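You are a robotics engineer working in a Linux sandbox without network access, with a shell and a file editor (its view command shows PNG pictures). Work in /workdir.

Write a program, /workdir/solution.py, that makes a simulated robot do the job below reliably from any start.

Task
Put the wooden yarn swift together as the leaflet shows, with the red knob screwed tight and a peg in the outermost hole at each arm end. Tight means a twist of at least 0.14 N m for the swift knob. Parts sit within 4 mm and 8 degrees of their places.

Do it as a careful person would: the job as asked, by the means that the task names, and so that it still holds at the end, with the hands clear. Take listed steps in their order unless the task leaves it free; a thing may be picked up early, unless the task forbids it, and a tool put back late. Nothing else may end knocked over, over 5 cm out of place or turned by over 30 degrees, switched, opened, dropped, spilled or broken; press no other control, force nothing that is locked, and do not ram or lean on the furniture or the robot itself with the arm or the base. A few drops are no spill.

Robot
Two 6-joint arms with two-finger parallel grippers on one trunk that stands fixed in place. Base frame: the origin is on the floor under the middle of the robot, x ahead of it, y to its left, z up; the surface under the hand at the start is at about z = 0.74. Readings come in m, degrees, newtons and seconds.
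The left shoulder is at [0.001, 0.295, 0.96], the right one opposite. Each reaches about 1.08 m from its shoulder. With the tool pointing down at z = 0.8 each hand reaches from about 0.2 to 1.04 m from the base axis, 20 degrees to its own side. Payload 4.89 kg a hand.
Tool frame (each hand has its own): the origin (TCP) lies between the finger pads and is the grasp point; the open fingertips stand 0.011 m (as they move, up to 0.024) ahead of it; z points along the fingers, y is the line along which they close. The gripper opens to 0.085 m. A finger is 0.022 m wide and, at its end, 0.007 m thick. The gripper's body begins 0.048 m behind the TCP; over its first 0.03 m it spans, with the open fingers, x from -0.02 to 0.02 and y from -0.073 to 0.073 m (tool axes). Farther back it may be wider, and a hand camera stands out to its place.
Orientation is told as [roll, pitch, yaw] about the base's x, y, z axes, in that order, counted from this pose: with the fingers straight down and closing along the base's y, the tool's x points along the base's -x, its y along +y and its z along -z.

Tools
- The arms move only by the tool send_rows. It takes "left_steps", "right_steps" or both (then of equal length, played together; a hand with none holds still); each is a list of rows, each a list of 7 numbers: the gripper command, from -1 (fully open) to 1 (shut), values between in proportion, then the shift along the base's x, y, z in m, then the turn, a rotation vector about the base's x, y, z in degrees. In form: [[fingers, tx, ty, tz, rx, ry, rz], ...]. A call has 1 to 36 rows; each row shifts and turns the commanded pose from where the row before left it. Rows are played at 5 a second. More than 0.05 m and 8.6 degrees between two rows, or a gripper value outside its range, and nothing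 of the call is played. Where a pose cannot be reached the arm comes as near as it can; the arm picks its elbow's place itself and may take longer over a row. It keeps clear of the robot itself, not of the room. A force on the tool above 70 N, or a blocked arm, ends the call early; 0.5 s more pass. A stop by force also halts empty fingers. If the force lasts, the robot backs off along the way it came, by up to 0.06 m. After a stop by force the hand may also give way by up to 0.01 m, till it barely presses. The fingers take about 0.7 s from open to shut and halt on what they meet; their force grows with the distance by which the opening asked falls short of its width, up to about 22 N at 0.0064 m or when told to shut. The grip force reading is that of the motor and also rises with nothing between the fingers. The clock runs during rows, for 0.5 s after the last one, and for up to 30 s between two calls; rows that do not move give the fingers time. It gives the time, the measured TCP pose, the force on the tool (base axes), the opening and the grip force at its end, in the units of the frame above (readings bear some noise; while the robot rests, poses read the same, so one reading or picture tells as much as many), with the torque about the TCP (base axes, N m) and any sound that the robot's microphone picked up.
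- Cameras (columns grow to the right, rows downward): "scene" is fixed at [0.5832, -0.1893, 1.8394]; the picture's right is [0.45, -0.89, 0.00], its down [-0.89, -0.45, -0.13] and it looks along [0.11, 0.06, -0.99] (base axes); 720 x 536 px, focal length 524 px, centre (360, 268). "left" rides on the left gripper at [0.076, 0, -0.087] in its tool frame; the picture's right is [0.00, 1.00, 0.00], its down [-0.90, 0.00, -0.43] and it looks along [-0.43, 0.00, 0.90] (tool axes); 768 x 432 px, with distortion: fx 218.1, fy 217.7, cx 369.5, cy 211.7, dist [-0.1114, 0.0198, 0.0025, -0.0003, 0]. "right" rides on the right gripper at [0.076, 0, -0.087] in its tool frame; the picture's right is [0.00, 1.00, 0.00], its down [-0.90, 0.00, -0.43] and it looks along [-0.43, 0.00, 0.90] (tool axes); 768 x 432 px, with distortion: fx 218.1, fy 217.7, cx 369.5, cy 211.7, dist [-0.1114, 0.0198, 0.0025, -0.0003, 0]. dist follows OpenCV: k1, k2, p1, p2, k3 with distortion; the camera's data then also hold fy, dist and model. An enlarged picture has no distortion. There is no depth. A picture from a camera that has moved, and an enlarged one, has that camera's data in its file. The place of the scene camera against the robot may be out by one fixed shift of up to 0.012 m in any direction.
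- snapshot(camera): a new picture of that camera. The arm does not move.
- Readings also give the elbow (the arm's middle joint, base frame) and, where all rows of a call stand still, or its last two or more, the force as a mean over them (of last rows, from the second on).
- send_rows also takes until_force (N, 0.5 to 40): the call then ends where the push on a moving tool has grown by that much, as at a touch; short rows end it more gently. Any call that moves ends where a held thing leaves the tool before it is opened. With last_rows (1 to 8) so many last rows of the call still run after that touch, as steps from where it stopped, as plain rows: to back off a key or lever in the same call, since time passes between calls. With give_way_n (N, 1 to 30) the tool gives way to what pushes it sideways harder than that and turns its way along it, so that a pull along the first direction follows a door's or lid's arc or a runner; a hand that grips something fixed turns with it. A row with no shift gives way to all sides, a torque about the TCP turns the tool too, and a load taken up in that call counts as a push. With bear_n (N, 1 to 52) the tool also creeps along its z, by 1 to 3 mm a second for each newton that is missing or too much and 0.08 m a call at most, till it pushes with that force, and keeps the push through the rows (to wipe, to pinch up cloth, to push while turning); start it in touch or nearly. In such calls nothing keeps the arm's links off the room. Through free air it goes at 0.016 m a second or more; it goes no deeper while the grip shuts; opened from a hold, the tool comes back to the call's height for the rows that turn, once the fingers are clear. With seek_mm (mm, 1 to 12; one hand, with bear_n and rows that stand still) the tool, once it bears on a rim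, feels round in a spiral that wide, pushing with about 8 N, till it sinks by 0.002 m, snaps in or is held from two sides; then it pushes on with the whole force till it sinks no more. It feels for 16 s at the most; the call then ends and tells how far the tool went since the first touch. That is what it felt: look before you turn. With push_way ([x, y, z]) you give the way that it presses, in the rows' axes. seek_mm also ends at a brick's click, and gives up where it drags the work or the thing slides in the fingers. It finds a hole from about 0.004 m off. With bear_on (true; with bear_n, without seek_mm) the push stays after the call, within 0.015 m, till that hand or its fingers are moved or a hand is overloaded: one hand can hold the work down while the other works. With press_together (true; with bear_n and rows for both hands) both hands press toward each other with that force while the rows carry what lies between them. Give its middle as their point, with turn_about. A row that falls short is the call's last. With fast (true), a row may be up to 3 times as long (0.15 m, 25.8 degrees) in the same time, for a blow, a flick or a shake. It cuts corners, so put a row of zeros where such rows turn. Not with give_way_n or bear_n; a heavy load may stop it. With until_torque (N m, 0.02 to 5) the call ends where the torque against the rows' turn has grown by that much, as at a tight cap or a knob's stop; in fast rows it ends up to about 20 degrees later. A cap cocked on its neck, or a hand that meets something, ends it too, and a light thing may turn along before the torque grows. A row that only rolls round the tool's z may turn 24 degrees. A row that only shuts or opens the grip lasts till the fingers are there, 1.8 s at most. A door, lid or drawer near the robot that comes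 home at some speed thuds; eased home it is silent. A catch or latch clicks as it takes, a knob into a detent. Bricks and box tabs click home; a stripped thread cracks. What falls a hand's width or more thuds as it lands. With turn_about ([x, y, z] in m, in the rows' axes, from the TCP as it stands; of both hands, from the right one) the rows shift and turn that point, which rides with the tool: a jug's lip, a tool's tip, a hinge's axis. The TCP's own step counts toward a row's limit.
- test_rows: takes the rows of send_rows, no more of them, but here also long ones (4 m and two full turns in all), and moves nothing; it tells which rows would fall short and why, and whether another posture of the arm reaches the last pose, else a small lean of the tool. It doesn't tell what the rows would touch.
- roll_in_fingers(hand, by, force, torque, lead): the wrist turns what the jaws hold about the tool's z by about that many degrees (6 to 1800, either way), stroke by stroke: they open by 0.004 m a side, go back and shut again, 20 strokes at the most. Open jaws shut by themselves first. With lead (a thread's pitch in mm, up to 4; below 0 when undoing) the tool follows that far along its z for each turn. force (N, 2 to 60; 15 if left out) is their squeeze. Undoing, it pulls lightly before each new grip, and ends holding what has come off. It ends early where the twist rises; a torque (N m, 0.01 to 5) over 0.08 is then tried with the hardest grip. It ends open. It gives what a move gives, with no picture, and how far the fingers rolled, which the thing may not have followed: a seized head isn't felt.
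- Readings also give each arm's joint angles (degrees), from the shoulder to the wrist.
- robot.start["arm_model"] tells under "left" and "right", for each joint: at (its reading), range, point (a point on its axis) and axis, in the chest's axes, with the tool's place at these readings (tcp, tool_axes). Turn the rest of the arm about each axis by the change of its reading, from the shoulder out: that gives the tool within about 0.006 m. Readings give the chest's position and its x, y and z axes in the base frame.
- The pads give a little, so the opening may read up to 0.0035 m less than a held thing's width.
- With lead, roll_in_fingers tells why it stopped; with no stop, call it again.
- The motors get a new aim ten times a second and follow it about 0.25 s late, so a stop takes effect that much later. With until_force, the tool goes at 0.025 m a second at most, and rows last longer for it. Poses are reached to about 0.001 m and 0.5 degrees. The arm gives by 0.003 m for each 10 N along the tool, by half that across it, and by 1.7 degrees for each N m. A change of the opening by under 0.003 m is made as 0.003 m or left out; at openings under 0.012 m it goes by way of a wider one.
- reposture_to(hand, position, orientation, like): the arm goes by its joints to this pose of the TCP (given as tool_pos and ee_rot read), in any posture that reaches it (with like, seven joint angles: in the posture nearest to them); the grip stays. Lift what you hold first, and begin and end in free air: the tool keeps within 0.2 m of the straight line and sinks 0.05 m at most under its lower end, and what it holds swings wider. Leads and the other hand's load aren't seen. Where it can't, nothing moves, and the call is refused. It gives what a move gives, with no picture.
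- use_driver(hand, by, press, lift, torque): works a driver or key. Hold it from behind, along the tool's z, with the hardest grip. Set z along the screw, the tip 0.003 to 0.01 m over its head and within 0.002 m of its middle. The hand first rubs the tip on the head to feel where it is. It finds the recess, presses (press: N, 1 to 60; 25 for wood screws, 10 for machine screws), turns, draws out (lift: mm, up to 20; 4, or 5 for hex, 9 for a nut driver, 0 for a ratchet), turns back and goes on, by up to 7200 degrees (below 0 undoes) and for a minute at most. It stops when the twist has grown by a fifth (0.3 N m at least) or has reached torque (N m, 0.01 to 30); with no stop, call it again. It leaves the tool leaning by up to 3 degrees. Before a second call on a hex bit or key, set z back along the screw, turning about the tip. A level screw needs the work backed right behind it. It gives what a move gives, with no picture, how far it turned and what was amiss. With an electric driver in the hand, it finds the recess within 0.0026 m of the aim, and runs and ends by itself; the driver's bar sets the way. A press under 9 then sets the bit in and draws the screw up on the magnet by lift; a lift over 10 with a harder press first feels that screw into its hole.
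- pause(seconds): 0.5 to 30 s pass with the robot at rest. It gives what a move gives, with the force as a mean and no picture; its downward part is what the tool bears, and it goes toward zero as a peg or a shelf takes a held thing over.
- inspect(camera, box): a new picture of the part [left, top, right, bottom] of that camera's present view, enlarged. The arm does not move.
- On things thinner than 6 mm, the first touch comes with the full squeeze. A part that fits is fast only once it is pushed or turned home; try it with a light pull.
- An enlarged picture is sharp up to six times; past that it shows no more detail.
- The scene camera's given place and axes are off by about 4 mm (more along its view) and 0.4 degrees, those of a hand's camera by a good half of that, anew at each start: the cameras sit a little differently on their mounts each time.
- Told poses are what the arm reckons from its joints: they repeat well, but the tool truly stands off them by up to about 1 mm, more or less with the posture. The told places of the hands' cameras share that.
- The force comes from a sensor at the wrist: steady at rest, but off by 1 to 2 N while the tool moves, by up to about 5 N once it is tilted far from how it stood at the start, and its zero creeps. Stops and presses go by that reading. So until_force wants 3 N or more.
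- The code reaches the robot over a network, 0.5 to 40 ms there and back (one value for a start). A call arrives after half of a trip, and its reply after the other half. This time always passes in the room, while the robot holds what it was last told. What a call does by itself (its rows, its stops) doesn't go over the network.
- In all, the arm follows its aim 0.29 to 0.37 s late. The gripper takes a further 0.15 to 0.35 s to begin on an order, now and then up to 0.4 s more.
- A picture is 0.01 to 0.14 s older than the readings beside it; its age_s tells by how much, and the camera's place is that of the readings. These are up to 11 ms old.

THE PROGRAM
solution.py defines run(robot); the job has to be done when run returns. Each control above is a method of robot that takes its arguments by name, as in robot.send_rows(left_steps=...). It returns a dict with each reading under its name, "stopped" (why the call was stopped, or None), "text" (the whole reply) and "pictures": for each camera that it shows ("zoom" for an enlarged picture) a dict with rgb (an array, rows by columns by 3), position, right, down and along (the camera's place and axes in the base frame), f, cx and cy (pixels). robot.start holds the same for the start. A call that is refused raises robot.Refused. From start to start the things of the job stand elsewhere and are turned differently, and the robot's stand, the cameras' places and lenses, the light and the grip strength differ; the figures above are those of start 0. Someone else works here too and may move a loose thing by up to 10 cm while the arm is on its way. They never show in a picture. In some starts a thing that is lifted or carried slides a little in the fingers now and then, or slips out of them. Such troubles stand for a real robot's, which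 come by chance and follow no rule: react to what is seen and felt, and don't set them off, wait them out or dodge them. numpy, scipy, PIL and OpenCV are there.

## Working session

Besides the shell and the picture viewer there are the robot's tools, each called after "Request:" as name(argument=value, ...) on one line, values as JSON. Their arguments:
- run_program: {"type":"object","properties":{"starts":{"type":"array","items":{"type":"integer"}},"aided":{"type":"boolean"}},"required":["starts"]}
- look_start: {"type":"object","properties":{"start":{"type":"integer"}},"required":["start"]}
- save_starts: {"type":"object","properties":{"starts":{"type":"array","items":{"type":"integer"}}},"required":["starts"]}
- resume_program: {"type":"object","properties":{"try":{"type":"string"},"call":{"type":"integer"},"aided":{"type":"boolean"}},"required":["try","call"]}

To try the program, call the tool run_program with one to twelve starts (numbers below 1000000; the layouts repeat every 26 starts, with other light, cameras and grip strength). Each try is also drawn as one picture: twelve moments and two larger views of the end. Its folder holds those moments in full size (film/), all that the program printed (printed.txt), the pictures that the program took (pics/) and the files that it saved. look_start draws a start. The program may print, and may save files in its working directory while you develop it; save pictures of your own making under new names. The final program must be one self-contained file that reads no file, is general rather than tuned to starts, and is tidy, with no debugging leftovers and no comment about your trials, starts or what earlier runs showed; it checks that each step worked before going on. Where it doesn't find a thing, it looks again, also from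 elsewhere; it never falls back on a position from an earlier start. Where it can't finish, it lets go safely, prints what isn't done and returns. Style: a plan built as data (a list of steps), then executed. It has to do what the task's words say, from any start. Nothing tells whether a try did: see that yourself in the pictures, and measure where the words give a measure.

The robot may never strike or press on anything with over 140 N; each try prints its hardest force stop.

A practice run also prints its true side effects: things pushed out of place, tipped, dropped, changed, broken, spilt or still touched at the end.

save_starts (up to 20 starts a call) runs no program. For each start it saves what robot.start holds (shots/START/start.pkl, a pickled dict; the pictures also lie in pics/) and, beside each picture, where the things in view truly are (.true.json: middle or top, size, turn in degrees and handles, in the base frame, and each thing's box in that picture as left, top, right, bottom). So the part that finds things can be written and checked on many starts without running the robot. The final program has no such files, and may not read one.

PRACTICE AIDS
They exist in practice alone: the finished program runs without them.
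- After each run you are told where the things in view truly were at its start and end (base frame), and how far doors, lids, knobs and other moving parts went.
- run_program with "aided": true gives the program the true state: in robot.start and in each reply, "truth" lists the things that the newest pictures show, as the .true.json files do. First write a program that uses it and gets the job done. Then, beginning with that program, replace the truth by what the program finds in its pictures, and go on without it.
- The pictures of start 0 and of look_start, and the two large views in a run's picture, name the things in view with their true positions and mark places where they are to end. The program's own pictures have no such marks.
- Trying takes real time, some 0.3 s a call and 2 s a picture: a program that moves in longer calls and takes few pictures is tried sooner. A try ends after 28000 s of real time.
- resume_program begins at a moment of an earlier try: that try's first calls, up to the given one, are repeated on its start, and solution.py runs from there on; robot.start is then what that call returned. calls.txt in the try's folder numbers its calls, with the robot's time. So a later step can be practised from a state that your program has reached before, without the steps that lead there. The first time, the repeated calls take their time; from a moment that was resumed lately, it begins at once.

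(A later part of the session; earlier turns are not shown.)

Request:
run_program(starts=[75,76,77,78,79,80,81,82,83,84,85,86])

```text
start 75: the program ran to its end; ended at 920 s after 340 calls; force stops 0; side effects: none; picture: runs/062_start75/film.png
truly, at the start (base frame, m): 
truly, at the end (base frame, m): swift foot with axle middle [0.754, -0.093, 0.781], turned -83.0 degrees; swift cross foot middle [0.754, -0.093, 0.752], turned -173.0 degrees; swift hub middle [0.754, -0.093, 0.775], turned 47.0 degrees; swift arm middle [0.754, -0.093, 0.798], turned 142.0 degrees; swift arm middle [0.754, -0.093, 0.798], turned 52.0 degrees; yarn peg middle [0.904, -0.209, 0.842], turned -148.0 degrees; yarn peg middle [0.604, 0.024, 0.843], turned -118.0 degrees; yarn peg middle [0.871, 0.058, 0.842], turned -21.0 degrees; yarn peg middle [0.638, -0.244, 0.842], turned -88.0 degrees; brass washer middle [0.754, -0.093, 0.787], turned -73.0 degrees; brass washer middle [0.754, -0.093, 0.808], turned -74.0 degrees; swift knob middle [0.754, -0.093, 0.824], turned -13.0 degrees; peg block middle [0.754, -0.483, 0.751], turned -110.0 degrees
The swift is together.

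start 76: the program ran to its end; ended at 958 s after 336 calls; force stops 0; side effects: none; picture: runs/062_start76/film.png
truly, at the start (base frame, m): 
truly, at the end (base frame, m): swift foot with axle middle [0.726, 0.118, 0.781], turned 144.0 degrees; swift cross foot middle [0.726, 0.118, 0.752], turned -125.0 degrees; swift hub middle [0.725, 0.118, 0.775], turned -75.0 degrees; swift arm middle [0.725, 0.118, 0.798], turned 9.0 degrees; swift arm middle [0.725, 0.118, 0.798], turned -81.0 degrees; yarn peg middle [0.912, 0.146, 0.843], turned -21.0 degrees; yarn peg middle [0.536, 0.09, 0.842], turned -7.0 degrees; yarn peg middle [0.754, -0.07, 0.842], turned -11.0 degrees; yarn peg middle [0.698, 0.307, 0.842], turned -35.0 degrees; brass washer middle [0.726, 0.119, 0.787], turned -46.0 degrees; brass washer middle [0.726, 0.119, 0.808], turned -46.0 degrees; swift knob middle [0.726, 0.118, 0.824], turned 2.0 degrees
The swift is together.

start 77: the program ran to its end; ended at 1049 s after 393 calls; force stops 0; side effects: none; picture: runs/062_start77/film.png
truly, at the start (base frame, m): 
truly, at the end (base frame, m): swift foot with axle middle [0.745, -0.093, 0.781], turned 103.0 degrees; swift cross foot middle [0.745, -0.093, 0.752], turned -166.0 degrees; swift hub middle [0.745, -0.093, 0.775], turned 161.0 degrees; swift arm middle [0.745, -0.093, 0.798], turned -30.0 degrees; swift arm middle [0.745, -0.093, 0.798], turned 60.0 degrees; yarn peg middle [0.909, -0.189, 0.843], turned -31.0 degrees; yarn peg middle [0.581, 0.003, 0.843], turned -121.0 degrees; yarn peg middle [0.841, 0.072, 0.842], turned -11.0 degrees; yarn peg middle [0.65, -0.258, 0.842], turned -105.0 degrees; brass washer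 middle [0.745, -0.093, 0.787], turned -76.0 degrees; brass washer middle [0.745, -0.093, 0.808], turned -75.0 degrees; swift knob middle [0.745, -0.093, 0.824], turned 27.0 degrees; peg block middle [0.756, -0.524, 0.751], turned -113.0 degrees
Trouble: the lower arm slipped out of the fingers
Trouble: the swift is not where it was
The swift is together.

start 78: the program ran to its end; ended at 1013 s after 383 calls; force stops 0; side effects: none; picture: runs/062_start78/film.png
truly, at the start (base frame, m): 
truly, at the end (base frame, m): swift foot with axle middle [0.746, -0.114, 0.781], turned -113.0 degrees; swift cross foot middle [0.746, -0.114, 0.752], turned 158.0 degrees; swift hub middle [0.746, -0.114, 0.775], turned -99.0 degrees; swift arm middle [0.746, -0.113, 0.798], turned 113.0 degrees; swift arm middle [0.745, -0.114, 0.798], turned -158.0 degrees; yarn peg middle [0.921, -0.042, 0.843], turned -28.0 degrees; yarn peg middle [0.57, -0.185, 0.842], turned -18.0 degrees; yarn peg middle [0.82, -0.289, 0.843], turned -105.0 degrees; yarn peg middle [0.673, 0.062, 0.842], turned -27.0 degrees; brass washer middle [0.746, -0.114, 0.808], turned -74.0 degrees; swift knob middle [0.746, -0.114, 0.824], turned 64.0 degrees
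Trouble: the peg slipped out of the fingers
The swift is together.

start 79: the program ran to its end; ended at 958 s after 348 calls; force stops 0; side effects: none; picture: runs/062_start79/film.png
truly, at the start (base frame, m): 
truly, at the end (base frame, m): swift foot with axle middle [0.724, -0.138, 0.781], turned 134.0 degrees; swift cross foot middle [0.724, -0.138, 0.752], turned -136.0 degrees; swift hub middle [0.724, -0.139, 0.775], turned 23.0 degrees; swift arm middle [0.724, -0.138, 0.798], turned 179.0 degrees; swift arm middle [0.724, -0.138, 0.798], turned 89.0 degrees; yarn peg middle [0.914, -0.143, 0.842], turned -33.0 degrees; yarn peg middle [0.534, -0.134, 0.842], turned -13.0 degrees; yarn peg middle [0.728, 0.051, 0.843], turned 0.0 degrees; yarn peg middle [0.72, -0.328, 0.842], turned -73.0 degrees; brass washer middle [0.723, -0.138, 0.787], turned -76.0 degrees; brass washer middle [0.724, -0.138, 0.808], turned -76.0 degrees; swift knob middle [0.724, -0.138, 0.824], turned -102.0 degrees
The swift is together.

start 80: the program ran to its end; ended at 1098 s after 409 calls; force stops 0; side effects: none; picture: runs/062_start80/film.png
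truly, at the start (base frame, m): 
truly, at the end (base frame, m): swift foot with axle middle [0.715, -0.119, 0.781], turned 133.0 degrees; swift cross foot middle [0.716, -0.119, 0.752], turned 43.0 degrees; swift hub middle [0.715, -0.119, 0.775], turned 1.0 degrees; swift arm middle [0.716, -0.118, 0.798], turned -2.0 degrees; swift arm middle [0.716, -0.119, 0.798], turned 88.0 degrees; yarn peg middle [0.906, -0.125, 0.842], turned -34.0 degrees; yarn peg middle [0.526, -0.112, 0.842], turned 3.0 degrees; yarn peg middle [0.722, 0.071, 0.843], turned 22.0 degrees; yarn peg middle [0.709, -0.309, 0.843], turned -73.0 degrees; brass washer middle [0.715, -0.119, 0.808], turned -77.0 degrees; swift knob middle [0.715, -0.119, 0.824], turned 159.0 degrees
Trouble: the peg slipped out of the fingers
Trouble: the right hand did not get where it was sent (None)
The swift is together.

start 81: the program ran to its end; ended at 1184 s after 496 calls; force stops 0; side effects: none; picture: runs/062_start81/film.png
truly, at the start (base frame, m): 
truly, at the end (base frame, m): swift foot with axle middle [0.754, -0.125, 0.781], turned -47.0 degrees; swift cross foot middle [0.754, -0.125, 0.752], turned 43.0 degrees; swift hub middle [0.753, -0.125, 0.775], turned -148.0 degrees; swift arm middle [0.754, -0.124, 0.798], turned 178.0 degrees; swift arm middle [0.754, -0.124, 0.798], turned 88.0 degrees; yarn peg middle [0.808, -0.434, 0.797], turned -80.0 degrees; yarn peg middle [0.817, -0.484, 0.797], turned -80.0 degrees; yarn peg middle [0.825, -0.533, 0.797], turned -80.0 degrees; yarn peg middle [0.834, -0.582, 0.797], turned -80.0 degrees; brass washer middle [0.754, -0.125, 0.808], turned -77.0 degrees; swift knob middle [0.77, 0.029, 0.757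], turned 29.0 degrees
Trouble: the lower arm slipped out of the fingers
Trouble: the knob slipped out of the fingers
Trouble: the knob is lost or lies badly
Trouble: the knob is lost or lies badly
Trouble: the knob is lost or lies badly
Trouble: the knob is lost or lies badly
Giving up: one step kept going wrong. Not done: set the knob on the pin; screw the knob tight; put in the first peg; put in the second peg; put in the third peg; put in the fourth peg

start 82: the program ran to its end; ended at 907 s after 326 calls; force stops 0; side effects: none; picture: runs/062_start82/film.png
truly, at the start (base frame, m): 
truly, at the end (base frame, m): swift foot with axle middle [0.777, -0.078, 0.781], turned 128.0 degrees; swift cross foot middle [0.777, -0.078, 0.752], turned -142.0 degrees; swift hub middle [0.778, -0.078, 0.775], turned -126.0 degrees; swift arm middle [0.778, -0.078, 0.798], turned -7.0 degrees; swift arm middle [0.778, -0.078, 0.798], turned 83.0 degrees; yarn peg middle [0.967, -0.101, 0.842], turned -16.0 degrees; yarn peg middle [0.589, -0.055, 0.842], turned -7.0 degrees; yarn peg middle [0.8, 0.11, 0.843], turned -8.0 degrees; yarn peg middle [0.755, -0.267, 0.842], turned -75.0 degrees; brass washer middle [0.778, -0.078, 0.787], turned -73.0 degrees; brass washer middle [0.777, -0.078, 0.808], turned -97.0 degrees; swift knob middle [0.777, -0.078, 0.824], turned 79.0 degrees
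The swift is together.

start 83: the program ran to its end; ended at 757 s after 369 calls; force stops 0; side effects: none; picture: runs/062_start83/film.png
truly, at the start (base frame, m): 
truly, at the end (base frame, m): swift foot with axle middle [0.733, -0.086, 0.781], turned -53.0 degrees; swift cross foot middle [0.733, -0.087, 0.752], turned 38.0 degrees; swift hub middle [0.733, -0.086, 0.775], turned 40.0 degrees; swift arm middle [0.733, -0.086, 0.798], turned 173.0 degrees; swift arm middle [0.733, -0.086, 0.798], turned 83.0 degrees; yarn peg middle [0.82, -0.41, 0.797], turned -83.0 degrees; yarn peg middle [0.835, -0.458, 0.797], turned -73.0 degrees; yarn peg middle [0.849, -0.506, 0.797], turned -70.0 degrees; yarn peg middle [0.863, -0.554, 0.797], turned -73.0 degrees; brass washer middle [0.776, -0.443, 0.752], turned 57.0 degrees; swift knob middle [0.796, 0.187, 0.753], turned -67.0 degrees
Trouble: the washer slipped out of the fingers
Trouble: there is no way to move the washer
Trouble: the washer sits badly in the fingers
Trouble: the washer did not come between the fingers as it should
Trouble: the washer did not come between the fingers as it should
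Trouble: the fingers cannot get at the washer
Trouble: the fingers cannot get at the washer
Trouble: the fingers cannot get at the washer
Giving up: one step kept going wrong. Not done: put on the second washer; set the knob on the pin; screw the knob tight; put in the first peg; put in the second peg; put in the third peg; put in the fourth peg

start 84: the program ran to its end; ended at 995 s after 353 calls; force stops 0; side effects: none; picture: runs/062_start84/film.png
truly, at the start (base frame, m): 
truly, at the end (base frame, m): swift foot with axle middle [0.751, 0.004, 0.781], turned -91.0 degrees; swift cross foot middle [0.751, 0.004, 0.752], turned 180.0 degrees; swift hub middle [0.751, 0.004, 0.775], turned 116.0 degrees; swift arm middle [0.752, 0.004, 0.798], turned -45.0 degrees; swift arm middle [0.752, 0.004, 0.798], turned 44.0 degrees; yarn peg middle [0.888, 0.137, 0.842], turned -36.0 degrees; yarn peg middle [0.617, -0.129, 0.843], turned -16.0 degrees; yarn peg middle [0.886, -0.131, 0.842], turned -16.0 degrees; yarn peg middle [0.618, 0.139, 0.842], turned -37.0 degrees; brass washer middle [0.751, 0.004, 0.787], turned -70.0 degrees; brass washer middle [0.751, 0.004, 0.808], turned -72.0 degrees; swift knob middle [0.751, 0.004, 0.824], turned 123.0 degrees
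The swift is together.

start 85: the program ran to its end; ended at 957 s after 347 calls; force stops 0; side effects: none; picture: runs/062_start85/film.png
truly, at the start (base frame, m): 
truly, at the end (base frame, m): swift foot with axle middle [0.756, -0.091, 0.781], turned 96.0 degrees; swift cross foot middle [0.755, -0.091, 0.752], turned -174.0 degrees; swift hub middle [0.756, -0.091, 0.775], turned 175.0 degrees; swift arm middle [0.755, -0.091, 0.798], turned -38.0 degrees; swift arm middle [0.755, -0.091, 0.798], turned 52.0 degrees; yarn peg middle [0.905, -0.209, 0.842], turned -28.0 degrees; yarn peg middle [0.606, 0.027, 0.843], turned 2.0 degrees; yarn peg middle [0.874, 0.058, 0.843], turned -20.0 degrees; yarn peg middle [0.637, -0.242, 0.843], turned -58.0 degrees; brass washer middle [0.756, -0.091, 0.787], turned -74.0 degrees; brass washer middle [0.755, -0.091, 0.808], turned -74.0 degrees; swift knob middle [0.756, -0.091, 0.824], turned 163.0 degrees
The swift is together.

start 86: the program ran to its end; ended at 1008 s after 354 calls; force stops 0; side effects: none; picture: runs/062_start86/film.png
truly, at the start (base frame, m): 
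truly, at the end (base frame, m): swift foot with axle middle [0.803, -0.012, 0.781], turned 134.0 degrees; swift cross foot middle [0.803, -0.011, 0.752], turned 45.0 degrees; swift hub middle [0.803, -0.011, 0.775], turned -146.0 degrees; swift arm middle [0.804, -0.011, 0.798], turned 180.0 degrees; swift arm middle [0.804, -0.012, 0.798], turned 90.0 degrees; yarn peg middle [0.994, -0.011, 0.842], turned -30.0 degrees; yarn peg middle [0.614, -0.011, 0.842], turned -132.0 degrees; yarn peg middle [0.804, 0.178, 0.843], turned -2.0 degrees; yarn peg middle [0.804, -0.202, 0.842], turned -80.0 degrees; brass washer middle [0.803, -0.011, 0.787], turned -75.0 degrees; brass washer middle [0.803, -0.012, 0.808], turned -75.0 degrees; swift knob middle [0.803, -0.012, 0.824], turned -115.0 degrees
The swift is together.
```

```bash
cd /workdir; ls runs/062_start81 runs/062_start81/film; ls runs/062_start81/pics | wc -l; tail -5 runs/062_start81/calls.txt | cut -c1-250; grep -n -i "left the\|slip\|held" runs/062_start81/calls.txt | cut -c1-250 | head
```

```text
runs/062_start81:
calls.txt
film
film.png
pics
printed.txt
solution.py

runs/062_start81/film:
00_0s.png
01_41s.png
02_89s.png
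03_129s.png
04_191s.png
05_275s.png
06_359s.png
07_502s.png
08_699s.png
09_867s.png
10_1026s.png
11_1184s.png
350
492 1176.8 s send_rows
493 1178.2 s send_rows
494 1179.1 s send_rows
495 1180.4 s send_rows
496 1184.1 s send_rows
```

View /workdir/runs/062_start81/film.png

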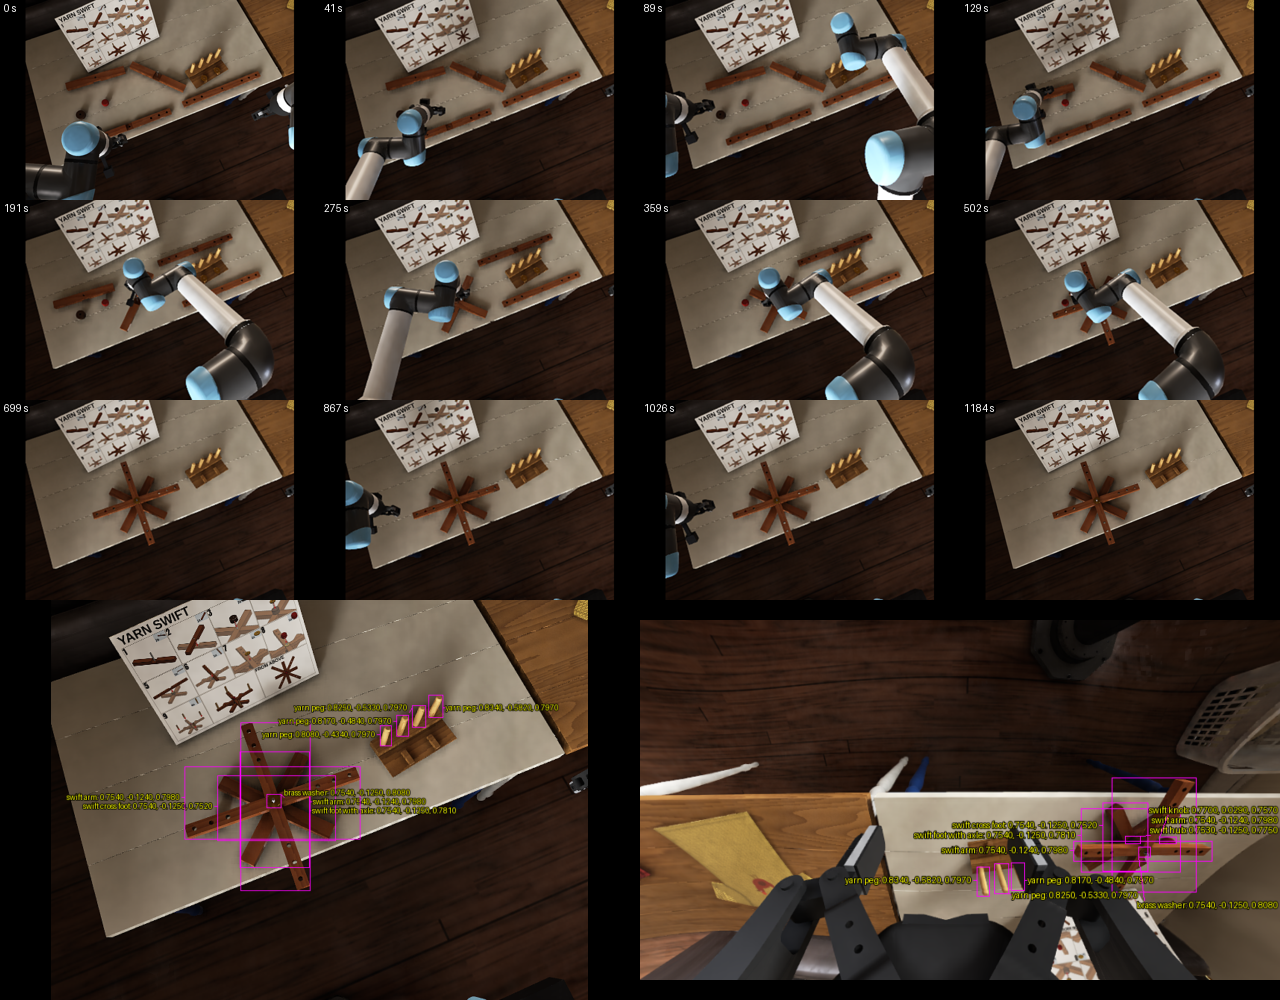

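View /workdir/runs/062_start83/film.png

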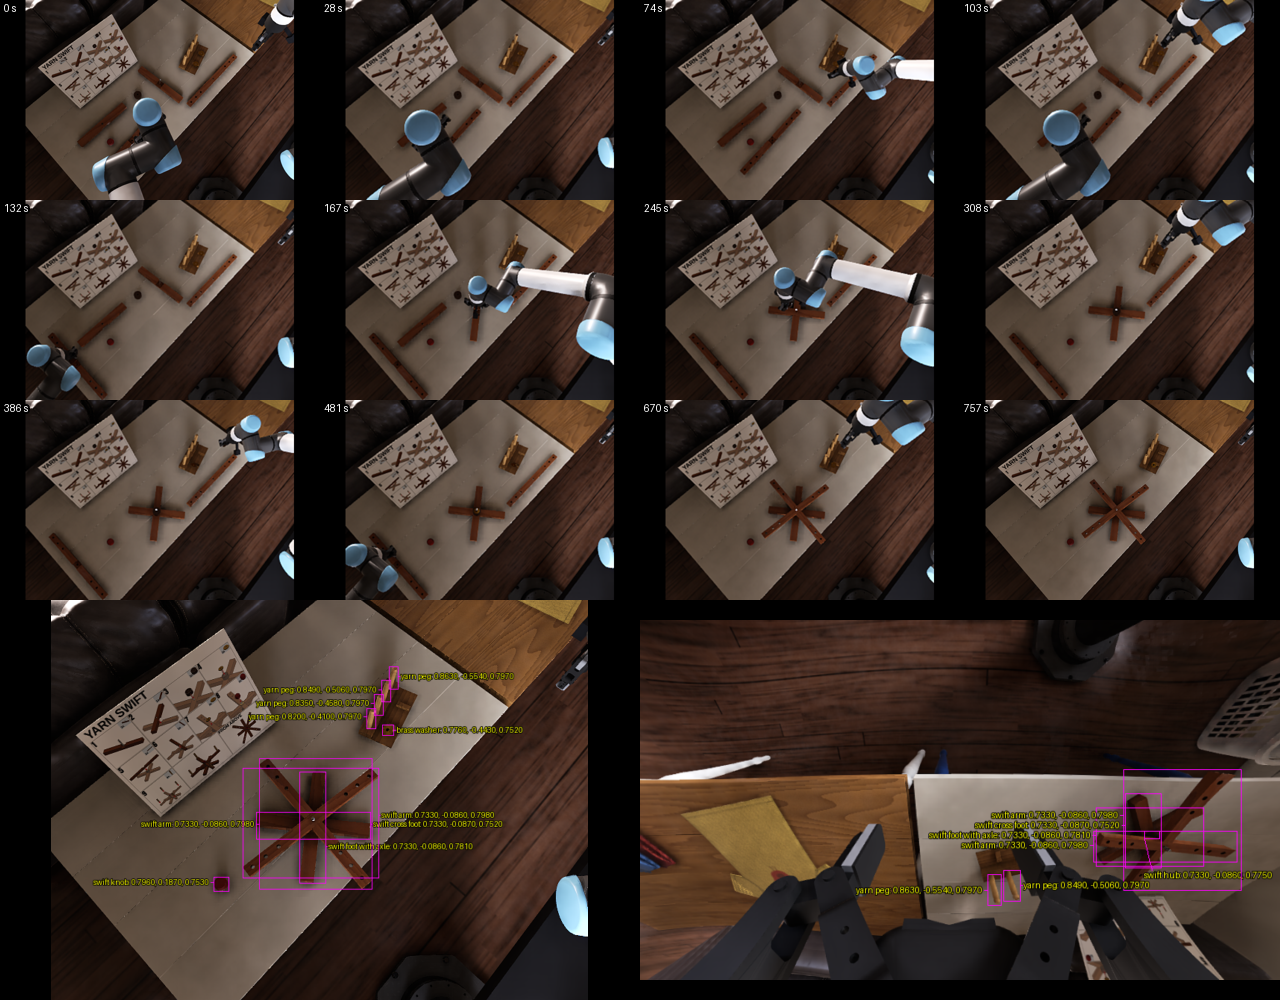

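```bash
cd /workdir; ls runs/062_start83/pics | grep png | tr '\n' ' '; echo; awk '$1>=150' runs/062_start83/calls.txt | awk '{printf "%s:%s:%s ", $1,$2,substr($4,1,4)}'; echo; cat src/cc_fallen.py src/d_map.py
```

```text
000_left.png 000_right.png 000_scene.png 005_left.png 006_right.png 007_zoom.png 009_zoom.png 010_zoom.png 011_zoom.png 013_zoom.png 014_zoom.png 015_zoom.png 019_zoom.png 022_zoom.png 024_zoom.png 027_zoom.png 030_zoom.png 032_zoom.png 036_zoom.png 039_zoom.png 041_zoom.png 044_zoom.png 047_zoom.png 049_zoom.png 053_left.png 054_right.png 055_zoom.png 057_zoom.png 058_zoom.png 059_zoom.png 061_zoom.png 062_zoom.png 063_zoom.png 067_zoom.png 075_zoom.png 084_zoom.png 088_zoom.png 095_zoom.png 102_zoom.png 106_zoom.png 114_zoom.png 115_zoom.png 127_zoom.png 131_zoom.png 140_zoom.png 141_zoom.png 153_zoom.png 155_zoom.png 170_left.png 171_right.png 172_zoom.png 173_zoom.png 174_zoom.png 175_zoom.png 179_zoom.png 181_zoom.png 183_zoom.png 192_left.png 193_right.png 194_zoom.png 195_zoom.png 196_zoom.png 197_zoom.png 201_zoom.png 203_zoom.png 205_zoom.png 207_zoom.png 221_zoom.png 227_zoom.png 231_left.png 232_right.png 233_zoom.png 235_zoom.png 236_zoom.png 237_zoom.png 240_zoom.png 242_zoom.png 244_zoom.png 247_zoom.png 256_zoom.png 257_zoom.png 267_zoom.png 270_zoom.png 277_zoom.png 278_zoom.png 290_zoom.png 293_zoom.png 302_zoom.png 303_zoom.png 313_zoom.png 315_zoom.png 327_left.png 328_right.png 329_zoom.png 330_zoom.png 334_zoom.png 336_zoom.png 338_zoom.png 341_zoom.png 343_zoom.png 345_zoom.png 347_zoom.png 363_left.png 364_right.png 365_zoom.png 366_zoom.png 370_zoom.png 372_zoom.png 374_zoom.png 382_left.png 383_right.png 384_zoom.png 385_zoom.png 389_zoom.png 391_zoom.png 393_zoom.png 401_left.png 402_right.png 403_zoom.png 404_zoom.png 407_zoom.png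 409_zoom.png 412_zoom.png 
150:316.2:send 151:316.2:insp 152:323.3:send 153:324.6:send 154:325.5:send 155:326.9:send 156:330.7:send 157:334.2:send 158:337.3:send 159:337.4:snap 160:337.4:snap 161:339.3:insp 162:340.4:insp 163:341.7:insp 164:342.5:insp 165:346.3:send 166:349.4:send 167:349.5:insp 168:352.0:send 169:352.0:insp 170:354.6:send 171:354.6:insp 172:361.6:send 173:361.6:insp 174:363.6:send 175:365.5:send 176:368.3:send 177:369.6:send 178:372.3:send 179:374.0:send 180:375.5:send 181:377.0:send 182:378.2:send 183:381.7:send 184:385.7:send 185:385.7:insp 186:387.5:send 187:390.2:send 188:392.9:send 189:394.1:send 190:396.2:send 191:396.3:insp 192:398.8:send 193:402.3:send 194:405.9:send 195:405.9:snap 196:405.9:snap 197:408.0:insp 198:409.1:insp 199:410.6:insp 200:411.4:insp 201:415.1:send 202:418.3:send 203:418.3:insp 204:420.8:send 205:420.8:insp 206:423.4:send 207:423.4:insp 208:430.8:send 209:430.8:insp 210:432.7:send 211:434.6:send 212:437.3:send 213:438.6:send 214:441.1:send 215:442.4:send 216:443.9:send 217:452.4:send 218:452.5:insp 219:452.6:insp 220:455.1:send 221:457.0:send 222:458.9:send 223:461.2:send 224:463.9:send 225:465.8:send 226:467.1:send 227:469.2:send 228:469.2:insp 229:474.3:send 230:478.6:send 231:478.7:insp 232:480.7:send 233:483.3:send 234:484.6:send 235:486.1:send 236:491.8:send 237:491.9:insp 238:492.0:insp 239:494.5:send 240:496.4:send 241:498.2:send 242:500.1:send 243:502.4:send 244:504.1:send 245:505.9:send 246:507.8:send 247:509.1:send 248:511.2:send 249:511.2:insp 250:516.5:send 251:520.8:send 252:520.9:insp 253:522.8:send 254:524.7:send 255:527.6:send 256:528.9:send 257:530.3:send 258:540.1:send 259:541.2:send 260:541.2:insp 261:541.4:insp 262:544.5:send 263:546.4:send 264:548.3:send 265:550.1:send 266:552.4:send 267:553.7:send 268:557.2:send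 269:558.5:send 270:560.5:send 271:560.6:insp 272:568.4:send 273:568.4:insp 274:570.4:send 275:573.3:send 276:575.6:send 277:577.5:send 278:578.8:send 279:580.1:send 280:581.4:send 281:584.2:send 282:588.4:send 283:591.5:send 284:591.5:snap 285:591.5:snap 286:594.9:insp 287:595.3:insp 288:599.1:send 289:602.3:send 290:602.3:insp 291:604.8:send 292:604.8:insp 293:607.4:send 294:607.4:insp 295:612.3:send 296:613.6:send 297:613.6:insp 298:616.2:send 299:616.2:insp 300:618.7:send 301:618.8:insp 302:631.0:send 303:631.0:insp 304:633.0:send 305:634.9:send 306:637.5:send 307:638.8:send 308:641.5:send 309:643.0:send 310:645.1:send 311:646.0:send 312:647.2:send 313:648.5:send 314:651.4:send 315:652.7:send 316:656.2:send 317:662.6:send 318:662.6:snap 319:662.6:snap 320:665.3:insp 321:665.7:insp 322:669.5:send 323:672.2:send 324:672.2:insp 325:674.8:send 326:674.8:insp 327:677.3:send 328:677.4:insp 329:682.4:send 330:683.7:send 331:684.5:send 332:686.0:send 333:689.8:send 334:693.3:send 335:696.4:send 336:696.4:snap 337:696.5:snap 338:699.1:insp 339:699.5:insp 340:703.3:send 341:706.0:send 342:706.0:insp 343:708.5:send 344:708.6:insp 345:711.1:send 346:711.1:insp 347:715.9:send 348:717.1:send 349:718.0:send 350:719.5:send 351:723.2:send 352:726.8:send 353:729.9:send 354:729.9:snap 355:730.0:snap 356:732.6:insp 357:733.0:insp 358:736.8:send 359:739.5:send 360:739.6:insp 361:742.1:send 362:742.1:insp 363:744.6:send 364:744.7:insp 365:749.3:send 366:750.6:send 367:751.4:send 368:752.9:send 369:756.7:send 


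# ---------------------------------------------------------------- things that have fallen

def tinted(view, shape, others):
    """A copy of a close-up that shows what looks like a thing's stuff. Where other things are, that counts for less."""
    pixels = np.moveaxis(np.mgrid[:view.size[1]:4, :view.size[0]:4][::-1], 0, -1) + 1.5
    rays = np.insert((pixels - view.centre) / view.focal, 2, 1, axis=-1).reshape(-1, 3) @ view.pose[:3, :3].T
    bare = view.shows(view.eye + rays * (TABLE - view.eye[2]) / rays[:, 2:], others)
    colours = hues(view.sample(pixels, 1.5)).reshape(-1, 3)
    tint = likeness(shape, against_table(colours, colours[bare] if bare.any() else colours)) * (0.4 + 0.6 * bare)
    other = copy.copy(view)
    other.rgb = cv2.resize(np.dstack([tint.reshape(pixels.shape[:2])] * 3).astype(np.float32), tuple(view.size))
    other.smoothed = {}
    return other


def swarm(views, shape, guess, reach):
    """Match a thing's outline to tinted pictures with ever narrower swarms of poses, shifted and turned every way."""
    random, sights = np.random.default_rng(0), outlines(views, shape, guess, 80)
    free = np.array([1, 1, 1, 1, 1, not shape.round])
    levers = np.sqrt(np.sum(shape.size ** 2) - shape.size ** 2) / 2
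    steps = random.uniform(-1, 1, (3000, 6)) * ([reach] * 3 + [25] * 3) * free
    for width in np.geomspace(7, 1.5, 10) * MM:
        scores = np.zeros(len(steps))
        for view, edges, normals, pixel in sights:
            points = (edges.points - shape.middle) @ turn(-steps[:, 3:]) + shape.middle + steps[:, None, :3]
            inner, outer = either_side(view, apply(guess, points), normals, width / pixel)
            scores += (inner - outer)[..., 0] @ (group_weights(edges) * ~np.isin(edges.groups, ("hole", "sockets")))
        best = steps[np.argsort(-scores)[:40]]
        scatter = 0.6 * width * free * [1, 1, 1, *np.degrees(1 / levers)]
        steps = np.repeat(best, 15, 0) + random.normal(size=(600, 6)) * scatter
    pose = shape.posed(apply(guess, shape.middle + best[0, :3]), guess[:3, :3] @ turn(best[0, 3:]))
    return Fit(pose, scores.max(), {})


def attitudes(shape, yaw):
    """Rough ways in which a fallen thing may lie."""
    if not shape.round:
        return [turn(UP * yaw) @ turn((roll, 0, 0)) for roll in range(0, 360, 90)]
    tilts = {PEG: (0, 90), WASHER: (0, 50), SPACER: (0, 45, 90), KNOB: (0, 45, 90, 135, 180)}[shape]
    return [turn(UP * way) @ turn((0, tilt, 0)) for tilt in tilts for way in range(0, 360, 45 if tilt % 180 else 360)]


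def trued(shape, pose, others):
    """A fitted pose made level if it is nearly so, and set on the table or on the top that it nearly touches."""
    axis, tilt = pose[:3, 2], slant(pose)
    if shape in (SPACER, WASHER) and tilt > 90:
        axis, tilt = -axis, 180 - tilt
    if tilt < 3:
        rotation = turn(UP * yaw_of(pose))
    else:
        rotation = turn(UP * bearing(axis)) @ turn((0, tilt, 0)) if shape.round else pose[:3, :3]
    pose = shape.posed(apply(pose, shape.middle), rotation)
    floors = [TABLE] + [place[2, 3] + other.height for other, place in others]
    gap = min((apply(pose, shape.hull())[:, 2].min() - floor for floor in floors), key=abs)
    return raised(pose, -gap) if abs(gap) < 2 * MM else pose


def densest(tints, shape, guess, reach):
    """The point near a guess where tinted pictures agree best that a small thing's stuff is."""
    steps = np.arange(-reach, reach, 5 * MM)
    points = np.array(list(itertools.product(steps + guess[0], steps + guess[1], TABLE + np.arange(2, 80, 6) * MM)))
    votes = [view.sample(view.project(points), shape.size[0] / 4 / view.pixel_size(guess))[:, 0] * view.shows(points)
             for view in tints]
    return points[np.argmax(np.sum(np.sqrt(votes), 0))]


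def locate_fallen(views, shape, guess, reach, others):
    """Find a thing that may lie any way round, and on other things, in close-ups from several sides."""
    def polished(pose):
        for play in (4 * MM, 2 * MM):
            pose, score, marks = refine(views, shape, pose, (5, 5, 5, 15, 15, 0 if shape.round else 5), play, others)
        core = apply(pose, shape.middle + (0.35 * shape.size[0], 0, 0))
        sunk = apply(pose, shape.hull())[:, 2].min() < TABLE - 6 * MM
        buried = any(other.distance(place, core) == 0 for other, place in others)
        shown = np.mean([len(view.edges(shape, pose, others)[1]) / len(shape.outline(pose, view.eye).points)
                         for view in views])
        return Fit(pose, 0.0 if sunk or buried else score * ramp(shown, 0.15, 0.5), marks)

    def merit(fit):
        return fit.score + 0.04 * (slant(fit.pose) < 20)

    tints = [tinted(view, shape, others) for view in views]
    middle = np.array([*apply(guess, shape.middle)[:2], TABLE + 30 * MM])
    if shape.round:
        middle, reach = densest(tints, shape, middle, reach), shape.size.max() / 2
    rough = [swarm(tints, shape, shape.posed(middle, attitude), min(reach, 40 * MM))
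             for attitude in attitudes(shape, yaw_of(guess))]
    starts = [fit for fit in rough[:1] + sorted(rough[1:], key=lambda fit: -fit.score)[:5] if fit.score > 0.1]
    best = max((polished(start.pose) for start in starts), key=merit, default=Fit(guess, 0.0, {}))
    middle, rotation = apply(best.pose, shape.middle), best.pose[:3, :3]
    rolled = [np.eye(3)] if shape.round else [rotation @ turn((roll, 0, 0)) for roll in (90, 180, 270)]
    best = max([best] + [polished(shape.posed(middle, other)) for other in rolled], key=merit)
    return best._replace(pose=trued(shape, best.pose, others))


# ---------------------------------------------------------------- the table from above

class TableMap:
    """The table as wide pictures show it, redrawn from above, in colours relative to its top."""

    CELL = 2.5 * MM
    CORNER, CELLS = np.array([0.42, -0.92]), (360, 600)

    def __init__(self, views):
        self.views = views
        self.grid = np.moveaxis(np.indices(self.CELLS), 0, -1) * self.CELL + self.CORNER
        self.hues = self.colours(TABLE + 15 * MM)
        self.top = self.find_top()

    def colours(self, height):
        """The hues at a height; each cell takes them from the nearest camera that sees it."""
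        points = np.dstack([self.grid, np.full(self.CELLS, height)]).reshape(-1, 3)
        merged, nearest = np.full((len(points), 3), [-3.0, 0, 0]), np.full(len(points), np.inf)
        for view in self.views:
            distance = np.where(view.shows(points), np.linalg.norm(points - view.eye, axis=1), np.inf)
            colours = hues(view.sample(view.project(points), 0.8))
            colours = against_table(colours, colours[distance < 1.25 * distance.min()])
            merged[distance < nearest] = colours[distance < nearest]
            nearest = np.minimum(nearest, distance)
        return merged.reshape(*self.CELLS, 3).astype(np.float32)

    def find_top(self):
        """The table's front, right and left edge, as the x of the first and the y of the others."""
        light, red, yellow = np.moveaxis(self.colours(TABLE), -1, 0)
        plain = (light > -0.6) & (np.abs(red) < 0.17) & (np.abs(yellow) < 0.22)
        front = np.argmax(plain.mean(1) > 0.5 * plain.mean(1).max())
        across = np.flatnonzero(plain[front:front + 100].mean(0) > 0.5)
        return self.grid[front, 0, 0], self.grid[0, across[0], 1], self.grid[0, across[-1], 1]

    def inside(self, points):
        """How far points lie inside the table's edges."""
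        front, right, left = self.top
        return np.min([points[..., 0] - front, points[..., 1] - right, left - points[..., 1]], 0)

    def patches(self, shape, count, size=None, taken=()):
        """Level poses where a patch of a thing's colour and size stands out, the best first."""
        cells = np.dstack([self.grid, np.full(self.CELLS, TABLE + 10 * MM)])
        mask = likeness(shape, self.hues) * (self.inside(self.grid) > -5 * MM)
        for other, pose in taken:
            mask = mask * (other.distance(pose, cells) > 4 * MM)
        length, width = (int(side / self.CELL) // 2 * 2 + 1 for side in (shape.size[:2] if size is None else size))
        rim = 5 if min(length, width) > 20 else 4
        inside, ends, sides = np.zeros((3, length + 2 * rim + 4, width + 2 * rim + 8), np.float32)
        inside[rim + 3:-rim - 3, rim + 5:-rim - 5] = 1
        ends[:rim, rim + 4:-rim - 4] = ends[-rim:, rim + 4:-rim - 4] = 1
        sides[rim:-rim, :rim] = sides[rim:-rim, -rim:] = 1
        template = inside / inside.sum() - 0.3 * ends / ends.sum() - 0.6 * sides / sides.sum()
        span = int(np.hypot(*template.shape)) // 2 * 2 + 1
        best, yaws = np.full(self.CELLS, -1.0), np.zeros(self.CELLS)
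        for yaw in [0] if length == width else range(0, 180, 3):
            spin = cv2.getRotationMatrix2D(tuple((np.array(template.shape[::-1]) - 1) / 2), yaw, 1)
            spin[:, 2] += (span - np.array(template.shape[::-1])) / 2
            score = cv2.filter2D(mask.astype(np.float32), -1, cv2.warpAffine(template, spin, (span, span)))
            yaws[score > best], best = yaw, np.maximum(best, score)
        found = []
        while len(found) < count and best.max() > 0.3:
            cell = np.unravel_index(best.argmax(), best.shape)
            pose = level(*self.grid[cell], TABLE, yaws[cell])
            found.append(pose)
            local = np.abs((self.grid - pose[:2, 3]) @ pose[:2, :2])
            best[np.all(local < np.array([length * 0.6, width * 0.9]) * self.CELL, -1)] = -1
        return found

    def views_of(self, pose):
        """The pictures taken from near enough a place to show it well."""
        distances = np.array([np.linalg.norm(view.eye - pose[:3, 3]) for view in self.views])
        return [view for view, distance in zip(self.views, distances) if distance < 1.12 * distances.min()]

    def find_leaflet(self, scene):
        """The leaflet stands somewhere at the back and faces the robot."""
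        fits = []
        for x, y in itertools.product((1.04, 0.96, 1.12, 1.2), (-0.16, -0.32, 0.0)):
            rough = search([scene, *self.views], LEAFLET, level(x, y, TABLE), (0.04, 0.08), 12)
            near, far = (locate(views, LEAFLET, rough, 20 * MM, 2, height=3) for views in (self.views, [scene]))
            fits.append(Fit(near.pose if apart(near.pose, far.pose) < 0.03 else far.pose,
                            (near.score + far.score) / 2, {}))
            if fits[-1].score > 0.75:
                break
        return max(fits, key=lambda fit: fit.score)
```

```bash
cd /workdir; sed -n 150,327p src/b_shapes.py; sed -n 268,297p src/h_steps.py
```

```text
        for (r0, z0), (r1, z1), (nr, nz) in zip(profile, profile[1:], normals):
            cosine = (r0 - nz * (eye[2] - z0) / nr) / np.hypot(*eye[:2]) if z1 - z0 > 2 * MM else 1
            if abs(cosine) < 1:
                for sign in (1, -1):
                    side = along(bearing(eye) + sign * np.degrees(np.arccos(cosine)))
                    found.append(line_edge(self.at + side * r0 + UP * z0, self.at + side * r1 + UP * z1,
                                           side, self.kind, self.group, 1.5 * MM))
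        return found


class Hole(Piece):
    """The round mouth of a hole in a face that looks up."""

    def __init__(self, at, diameter, group="hole", kind=HOLE):
        self.at, self.radius = np.array(at, float) * MM, diameter * MM / 2
        self.group, self.kind = group, kind

    def outline(self, eye):
        outward, tangents = ring(self.radius)
        edges = edges_of(self.at + outward * self.radius, tangents, outward, self.kind, self.group)
        return [edges] if eye[2] > self.at[2] else []


class Sheet(Piece):
    """A sheet of paper that leans back on a stand."""

    def __init__(self, corners):
        self.corners = np.array(corners, float) * MM

    def outline(self, eye):
        middle = self.corners.mean(0)
        return [line_edge(a, b, unit((a + b) / 2 - middle), PAPER, "body", 8 * MM)
                for a, b in zip(self.corners[:3], self.corners[1:])]

    def distance(self, points):
        top, bottom = self.corners[:2]
        front = unit(np.cross(bottom - top, [0, 1, 0])) * -1
        gaps = [(points - bottom) @ front, -points[..., 0], np.abs(points[..., 1]) - top[1], points[..., 2] - top[2]]
        return np.maximum(np.max(gaps, 0), 0)


class Shape:
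    """A rigid thing: its pieces, and the size of the upright box round it (x, y, height)."""

    def __init__(self, size, *pieces, round_=False):
        self.size, self.pieces, self.round = np.array(size, float) * MM, pieces, round_
        self.height = self.size[2]
        self.middle = UP * self.height / 2

    def hides(self, pose, points, eye):
        back = inverse(pose)
        points, eye = apply(back, points), apply(back, eye)
        return np.any([piece.hides(points, eye) for piece in self.pieces], 0)

    def outline(self, pose, eye):
        """The edges seen from the eye, in the thing's own axes."""
        near = apply(inverse(pose), eye)
        edges = join([edge for piece in self.pieces for edge in piece.outline(near)])
        return choose(edges, ~self.hides(pose, apply(pose, edges.points), eye))

    def distance(self, pose, points):
        points = apply(inverse(pose), points)
        return np.min([piece.distance(points) for piece in self.pieces], 0)

    def hull(self):
        """Points along the edges of the box round the thing, or round its rims."""
        if self.round:
            rim = ring(self.size[0] / 2)[0][::4] * self.size[0] / 2
        else:
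            xs, half = np.linspace(-0.5, 0.5, int(self.size[0] / 0.01)) * self.size[0], self.size[1] / 2
            rim = np.array([(x, y, 0) for x in xs for y in (-half, half)])
        return np.vstack([rim + UP * z for z in np.linspace(0, self.height, 2 + int(self.height / 0.025))])

    def width_in(self, hold):
        """How far apart the fingers are when the thing has some pose in the tool's axes."""
        return self.size[np.argmax(np.abs(hold[1, :3]))]

    def posed(self, middle, rotation):
        """The pose that has the thing's middle at a point."""
        return pose_of(middle, rotation) @ pose_of(-self.middle)


class Member(Piece):
    """A whole shape as a piece of a bigger one."""

    def __init__(self, shape, pose):
        self.shape, self.pose = shape, pose

    def outline(self, eye):
        edges, rotation = self.shape.outline(self.pose, eye), self.pose[:3, :3]
        return [Edges(apply(self.pose, edges.points), edges.tangents @ rotation.T, edges.outward @ rotation.T,
                      np.where(edges.kinds == HOLE, HOLE, ANY), edges.groups)]

    def hides(self, points, eye):
        return self.shape.hides(self.pose, points, eye)


def group(base, members):
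    """Several (shape, pose) pairs as one shape that has its origin at the base pose."""
    return Shape((0, 0, 0), *(Member(shape, inverse(base) @ pose) for shape, pose in members))


def bar(length, width, height, notch, notch_up, *extras):
    """A bar along x with a half-lap notch in its middle."""
    end, gap, half = length / 2, notch / 2, height / 2
    if notch_up:
        profile = [(-end, 0), (end, 0), (end, height), (gap, height), (gap, half), (-gap, half),
                   (-gap, height), (-end, height)]
        groups = ["side", "end", "side", "notch", "notch", "notch", "side", "end"]
    else:
        profile = [(-end, 0), (-gap, 0), (-gap, half), (gap, half), (gap, 0), (end, 0),
                   (end, height), (-end, height)]
        groups = ["side", "notch", "notch", "notch", "side", "end", "side", "end"]
    web = (0, half) if notch_up else (half, height)
    return Shape((length, width, height), Prism(profile, groups, width, RED),
                 Block((-end, -width / 2, 0), (-gap, width / 2, height)),
                 Block((gap, -width / 2, 0), (end, width / 2, height)),
                 Block((-gap - 1, -width / 2, web[0]), (gap + 1, width / 2, web[1])), *extras)


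def sockets():
    return [Hole((side * x, 0, 18), 10.7, "sockets") for side in (1, -1) for x in (110, 150, 190)]


# The kit, in millimetres. Each thing has its origin in the middle of its underside.
PIN = Shape((8, 8, 83.3), Lathe([(4, 12), (4, 81.5), (3, 83.3)], ANY, "pin", creases=(2,)), round_=True)
PIN_FOOT = bar(300, 35.75, 24, 36.9, True, *PIN.pieces)
CROSS_FOOT = bar(300, 35.75, 24, 36.9, False, Hole((0, 0, 24), 9.4))
LOWER_ARM = bar(419.7, 29.8, 18, 30.8, True, Hole((0, 0, 9), 9.1), *sockets())
UPPER_ARM = bar(419.7, 29.8, 18, 30.8, False, Hole((0, 0, 18), 9.1), *sockets())
SPACER = Shape((41.6, 41.6, 22), Lathe([(20.5, 0), (20.8, 0.3), (20.8, 21.7), (20.5, 22)], RED, creases=(3,)),
               Hole((0, 0, 22), 9), round_=True)
WASHER = Shape((32, 32, 3), Lathe([(15.7, 0), (16, 0.3), (16, 2.7), (15.7, 3)], YELLOW),
               Hole((0, 0, 3), 9, kind=ANY), round_=True)
KNOB = Shape((34, 34, 26), Lathe([(10.6, 0), (10.6, 7), (17, 7), (17, 21), (13, 26)], RED, creases=(4,)),
             round_=True)
PEG = Shape((16, 16, 102), Lathe([(3.9, 0), (4.8, 2.3), (4.8, 16), (8, 16), (8, 86), (6.7, 90), (8.3, 96),
                                  (5.8, 102)], ANY), round_=True)
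RACK = Shape((104, 200, 22),
             Prism([(-52, 0), (52, 0), (52, 22), (12, 22), (12, 4), (-52, 4)],
                   ["side", "end", "side", "notch", "side", "end"], 200, YELLOW),
             Block((-52, -100, 0), (52, 100, 4)), Block((12, -100, 0), (52, 100, 22)),
             *(Block((-50.5, y - 7, 0), (-8.5, y + 7, 14)) for y in (40, -40)))
RACK_PEGS = [level(32 * MM, y * MM, 6 * MM) for y in (75, 25, -25, -75)]
RACK_WASHERS = [level(-29.5 * MM, y * MM, 14 * MM) for y in (40, -40)]
LEAFLET = Shape((148, 420, 265), Sheet([(148, 210, 265), (0, 210, 8), (0, -210, 8), (148, -210, 265)]))

PITCH = 1.25 * MM

# How the bars are turned against the pin foot, in the order in which they go on.
YAWS = {PIN_FOOT: 0, CROSS_FOOT: 90, LOWER_ARM: 45, UPPER_ARM: 135}


def reach_of_fingers(opening):
    """How far the fingertips stand ahead of the TCP."""
    return np.interp(opening / MM, [15, 30, 45, 60, 85], [23.6, 22.7, 20.9, 18.0, 10.0]) * MM


def gripper_shape(opening):
    """The gripper as it blocks its own camera's sight, in the tool's axes."""
    inner, tip = opening / MM / 2 - 0.5, reach_of_fingers(opening) / MM + 1
    blocks = [Block((-40, -40, -140), (40, 40, -70)), Block((-21, -40, -75), (21, 40, -46))]
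    for side in (1, -1):
        for half, outer, front in ((12.5, inner + 14, tip), (18, 80, tip - 36)):
            near, far = sorted((side * inner, side * outer))
            blocks.append(Block((-half, near, -90), (half, far, front)))
    return Shape((0, 0, 0), *blocks)


def gripper_hull(opening):
    """Balls (x, y, z and radius in the tool's axes) that cover fingers, body, camera and wrist."""
    inner, tip = opening / MM / 2, reach_of_fingers(opening) / MM
    balls = [(x, side * (inner + share * thick), tip - back, 0)
             for back, half, thick in ((0, 11, 7), (10, 11, 8), (22, 11, 10), (34, 13, 14), (46, 19, 25), (58, 19, 35))
             for x in np.linspace(-half, half, 5) for share in (0, 0.5, 1) for side in (1, -1)]
    balls += [(x, y, z, 8) for x in (-12, 0, 12) for y in np.linspace(-65, 65, 11) for z in (-56, -70)]
    balls += [(0, 0, -115, 45), (0, 0, -150, 45), (0, 0, -190, 48), (0, 0, -242, 65), (80, 0, -98, 33)]
    return np.array(balls) * MM

    def take_for(self, seat):
        """Pick up a part for a seat: a stray one, else a near one. If no grip suits, it is first laid better."""
        goal = self.place_of(seat)
        things = [thing for thing in self.bench.things if thing.shape is seat.shape and not thing.seated]
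        things.sort(key=lambda thing: apart(thing.pose, goal))
        things = [thing for thing in things if not thing.racked][:1] or things
        way = self.choose_grip(things, goal, loose=False)
        if not way:
            things = things[:1]
            self.lay_aside(things[0], goal)
            way = self.choose_grip(things, goal, loose=False)
        if not way:
            raise Trouble(f"the {things[0].name} cannot be gripped where it lies")
        way[1].seat = seat
        self.take(*way)
        return way[0]

    def way_to(self, thing):
        """How to grip a part that stands on the swift."""
        way = self.choose_grip([thing], None, loose=False)
        if not way:
            raise thing.doubt("cannot be gripped where it stands")
        return way

    def look_past_load(self, hand, tool, target):
        """Go near a tool pose, to where the camera sees a target point past the held thing."""
        marks = target + np.vstack([ring(9 * MM)[0][::4] * 9 * MM, UP * -8 * MM])
        ahead = along(bearing(-tool[:3, 0]))
        for forward, sideways in SIDESTEPS:
```

```bash
cd /workdir; cat > scratch/p.py <<'EOF'
import sys,glob,numpy as np
from PIL import Image,ImageDraw
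run,cols,size=sys.argv[1],int(sys.argv[2]),int(sys.argv[3]); ims=[]
for n in sys.argv[4:]:
    f=glob.glob(f'/workdir/runs/{run}/pics/{int(n):03d}_*.png')[0]
    im=Image.open(f).convert('RGB'); s=size/max(im.size); im=im.resize((int(im.width*s),int(im.height*s)),Image.LANCZOS)
    ImageDraw.Draw(im).text((4,4),n,fill=(0,255,0)); ims.append(im)
h=max(i.height for i in ims); W=Image.new('RGB',(size*cols,h*((len(ims)+cols-1)//cols)))
for k,i in enumerate(ims): W.paste(i,(k%cols*size,k//cols*h))
W.save('/workdir/scratch/a.png')
EOF
python scratch/p.py 062_start83 5 320 155 179 181 183 201 203 205 207 221 227 240 242 244 247 256 315 334 336 338 341 343 345 347 370 372
```

```text
(no output)
```

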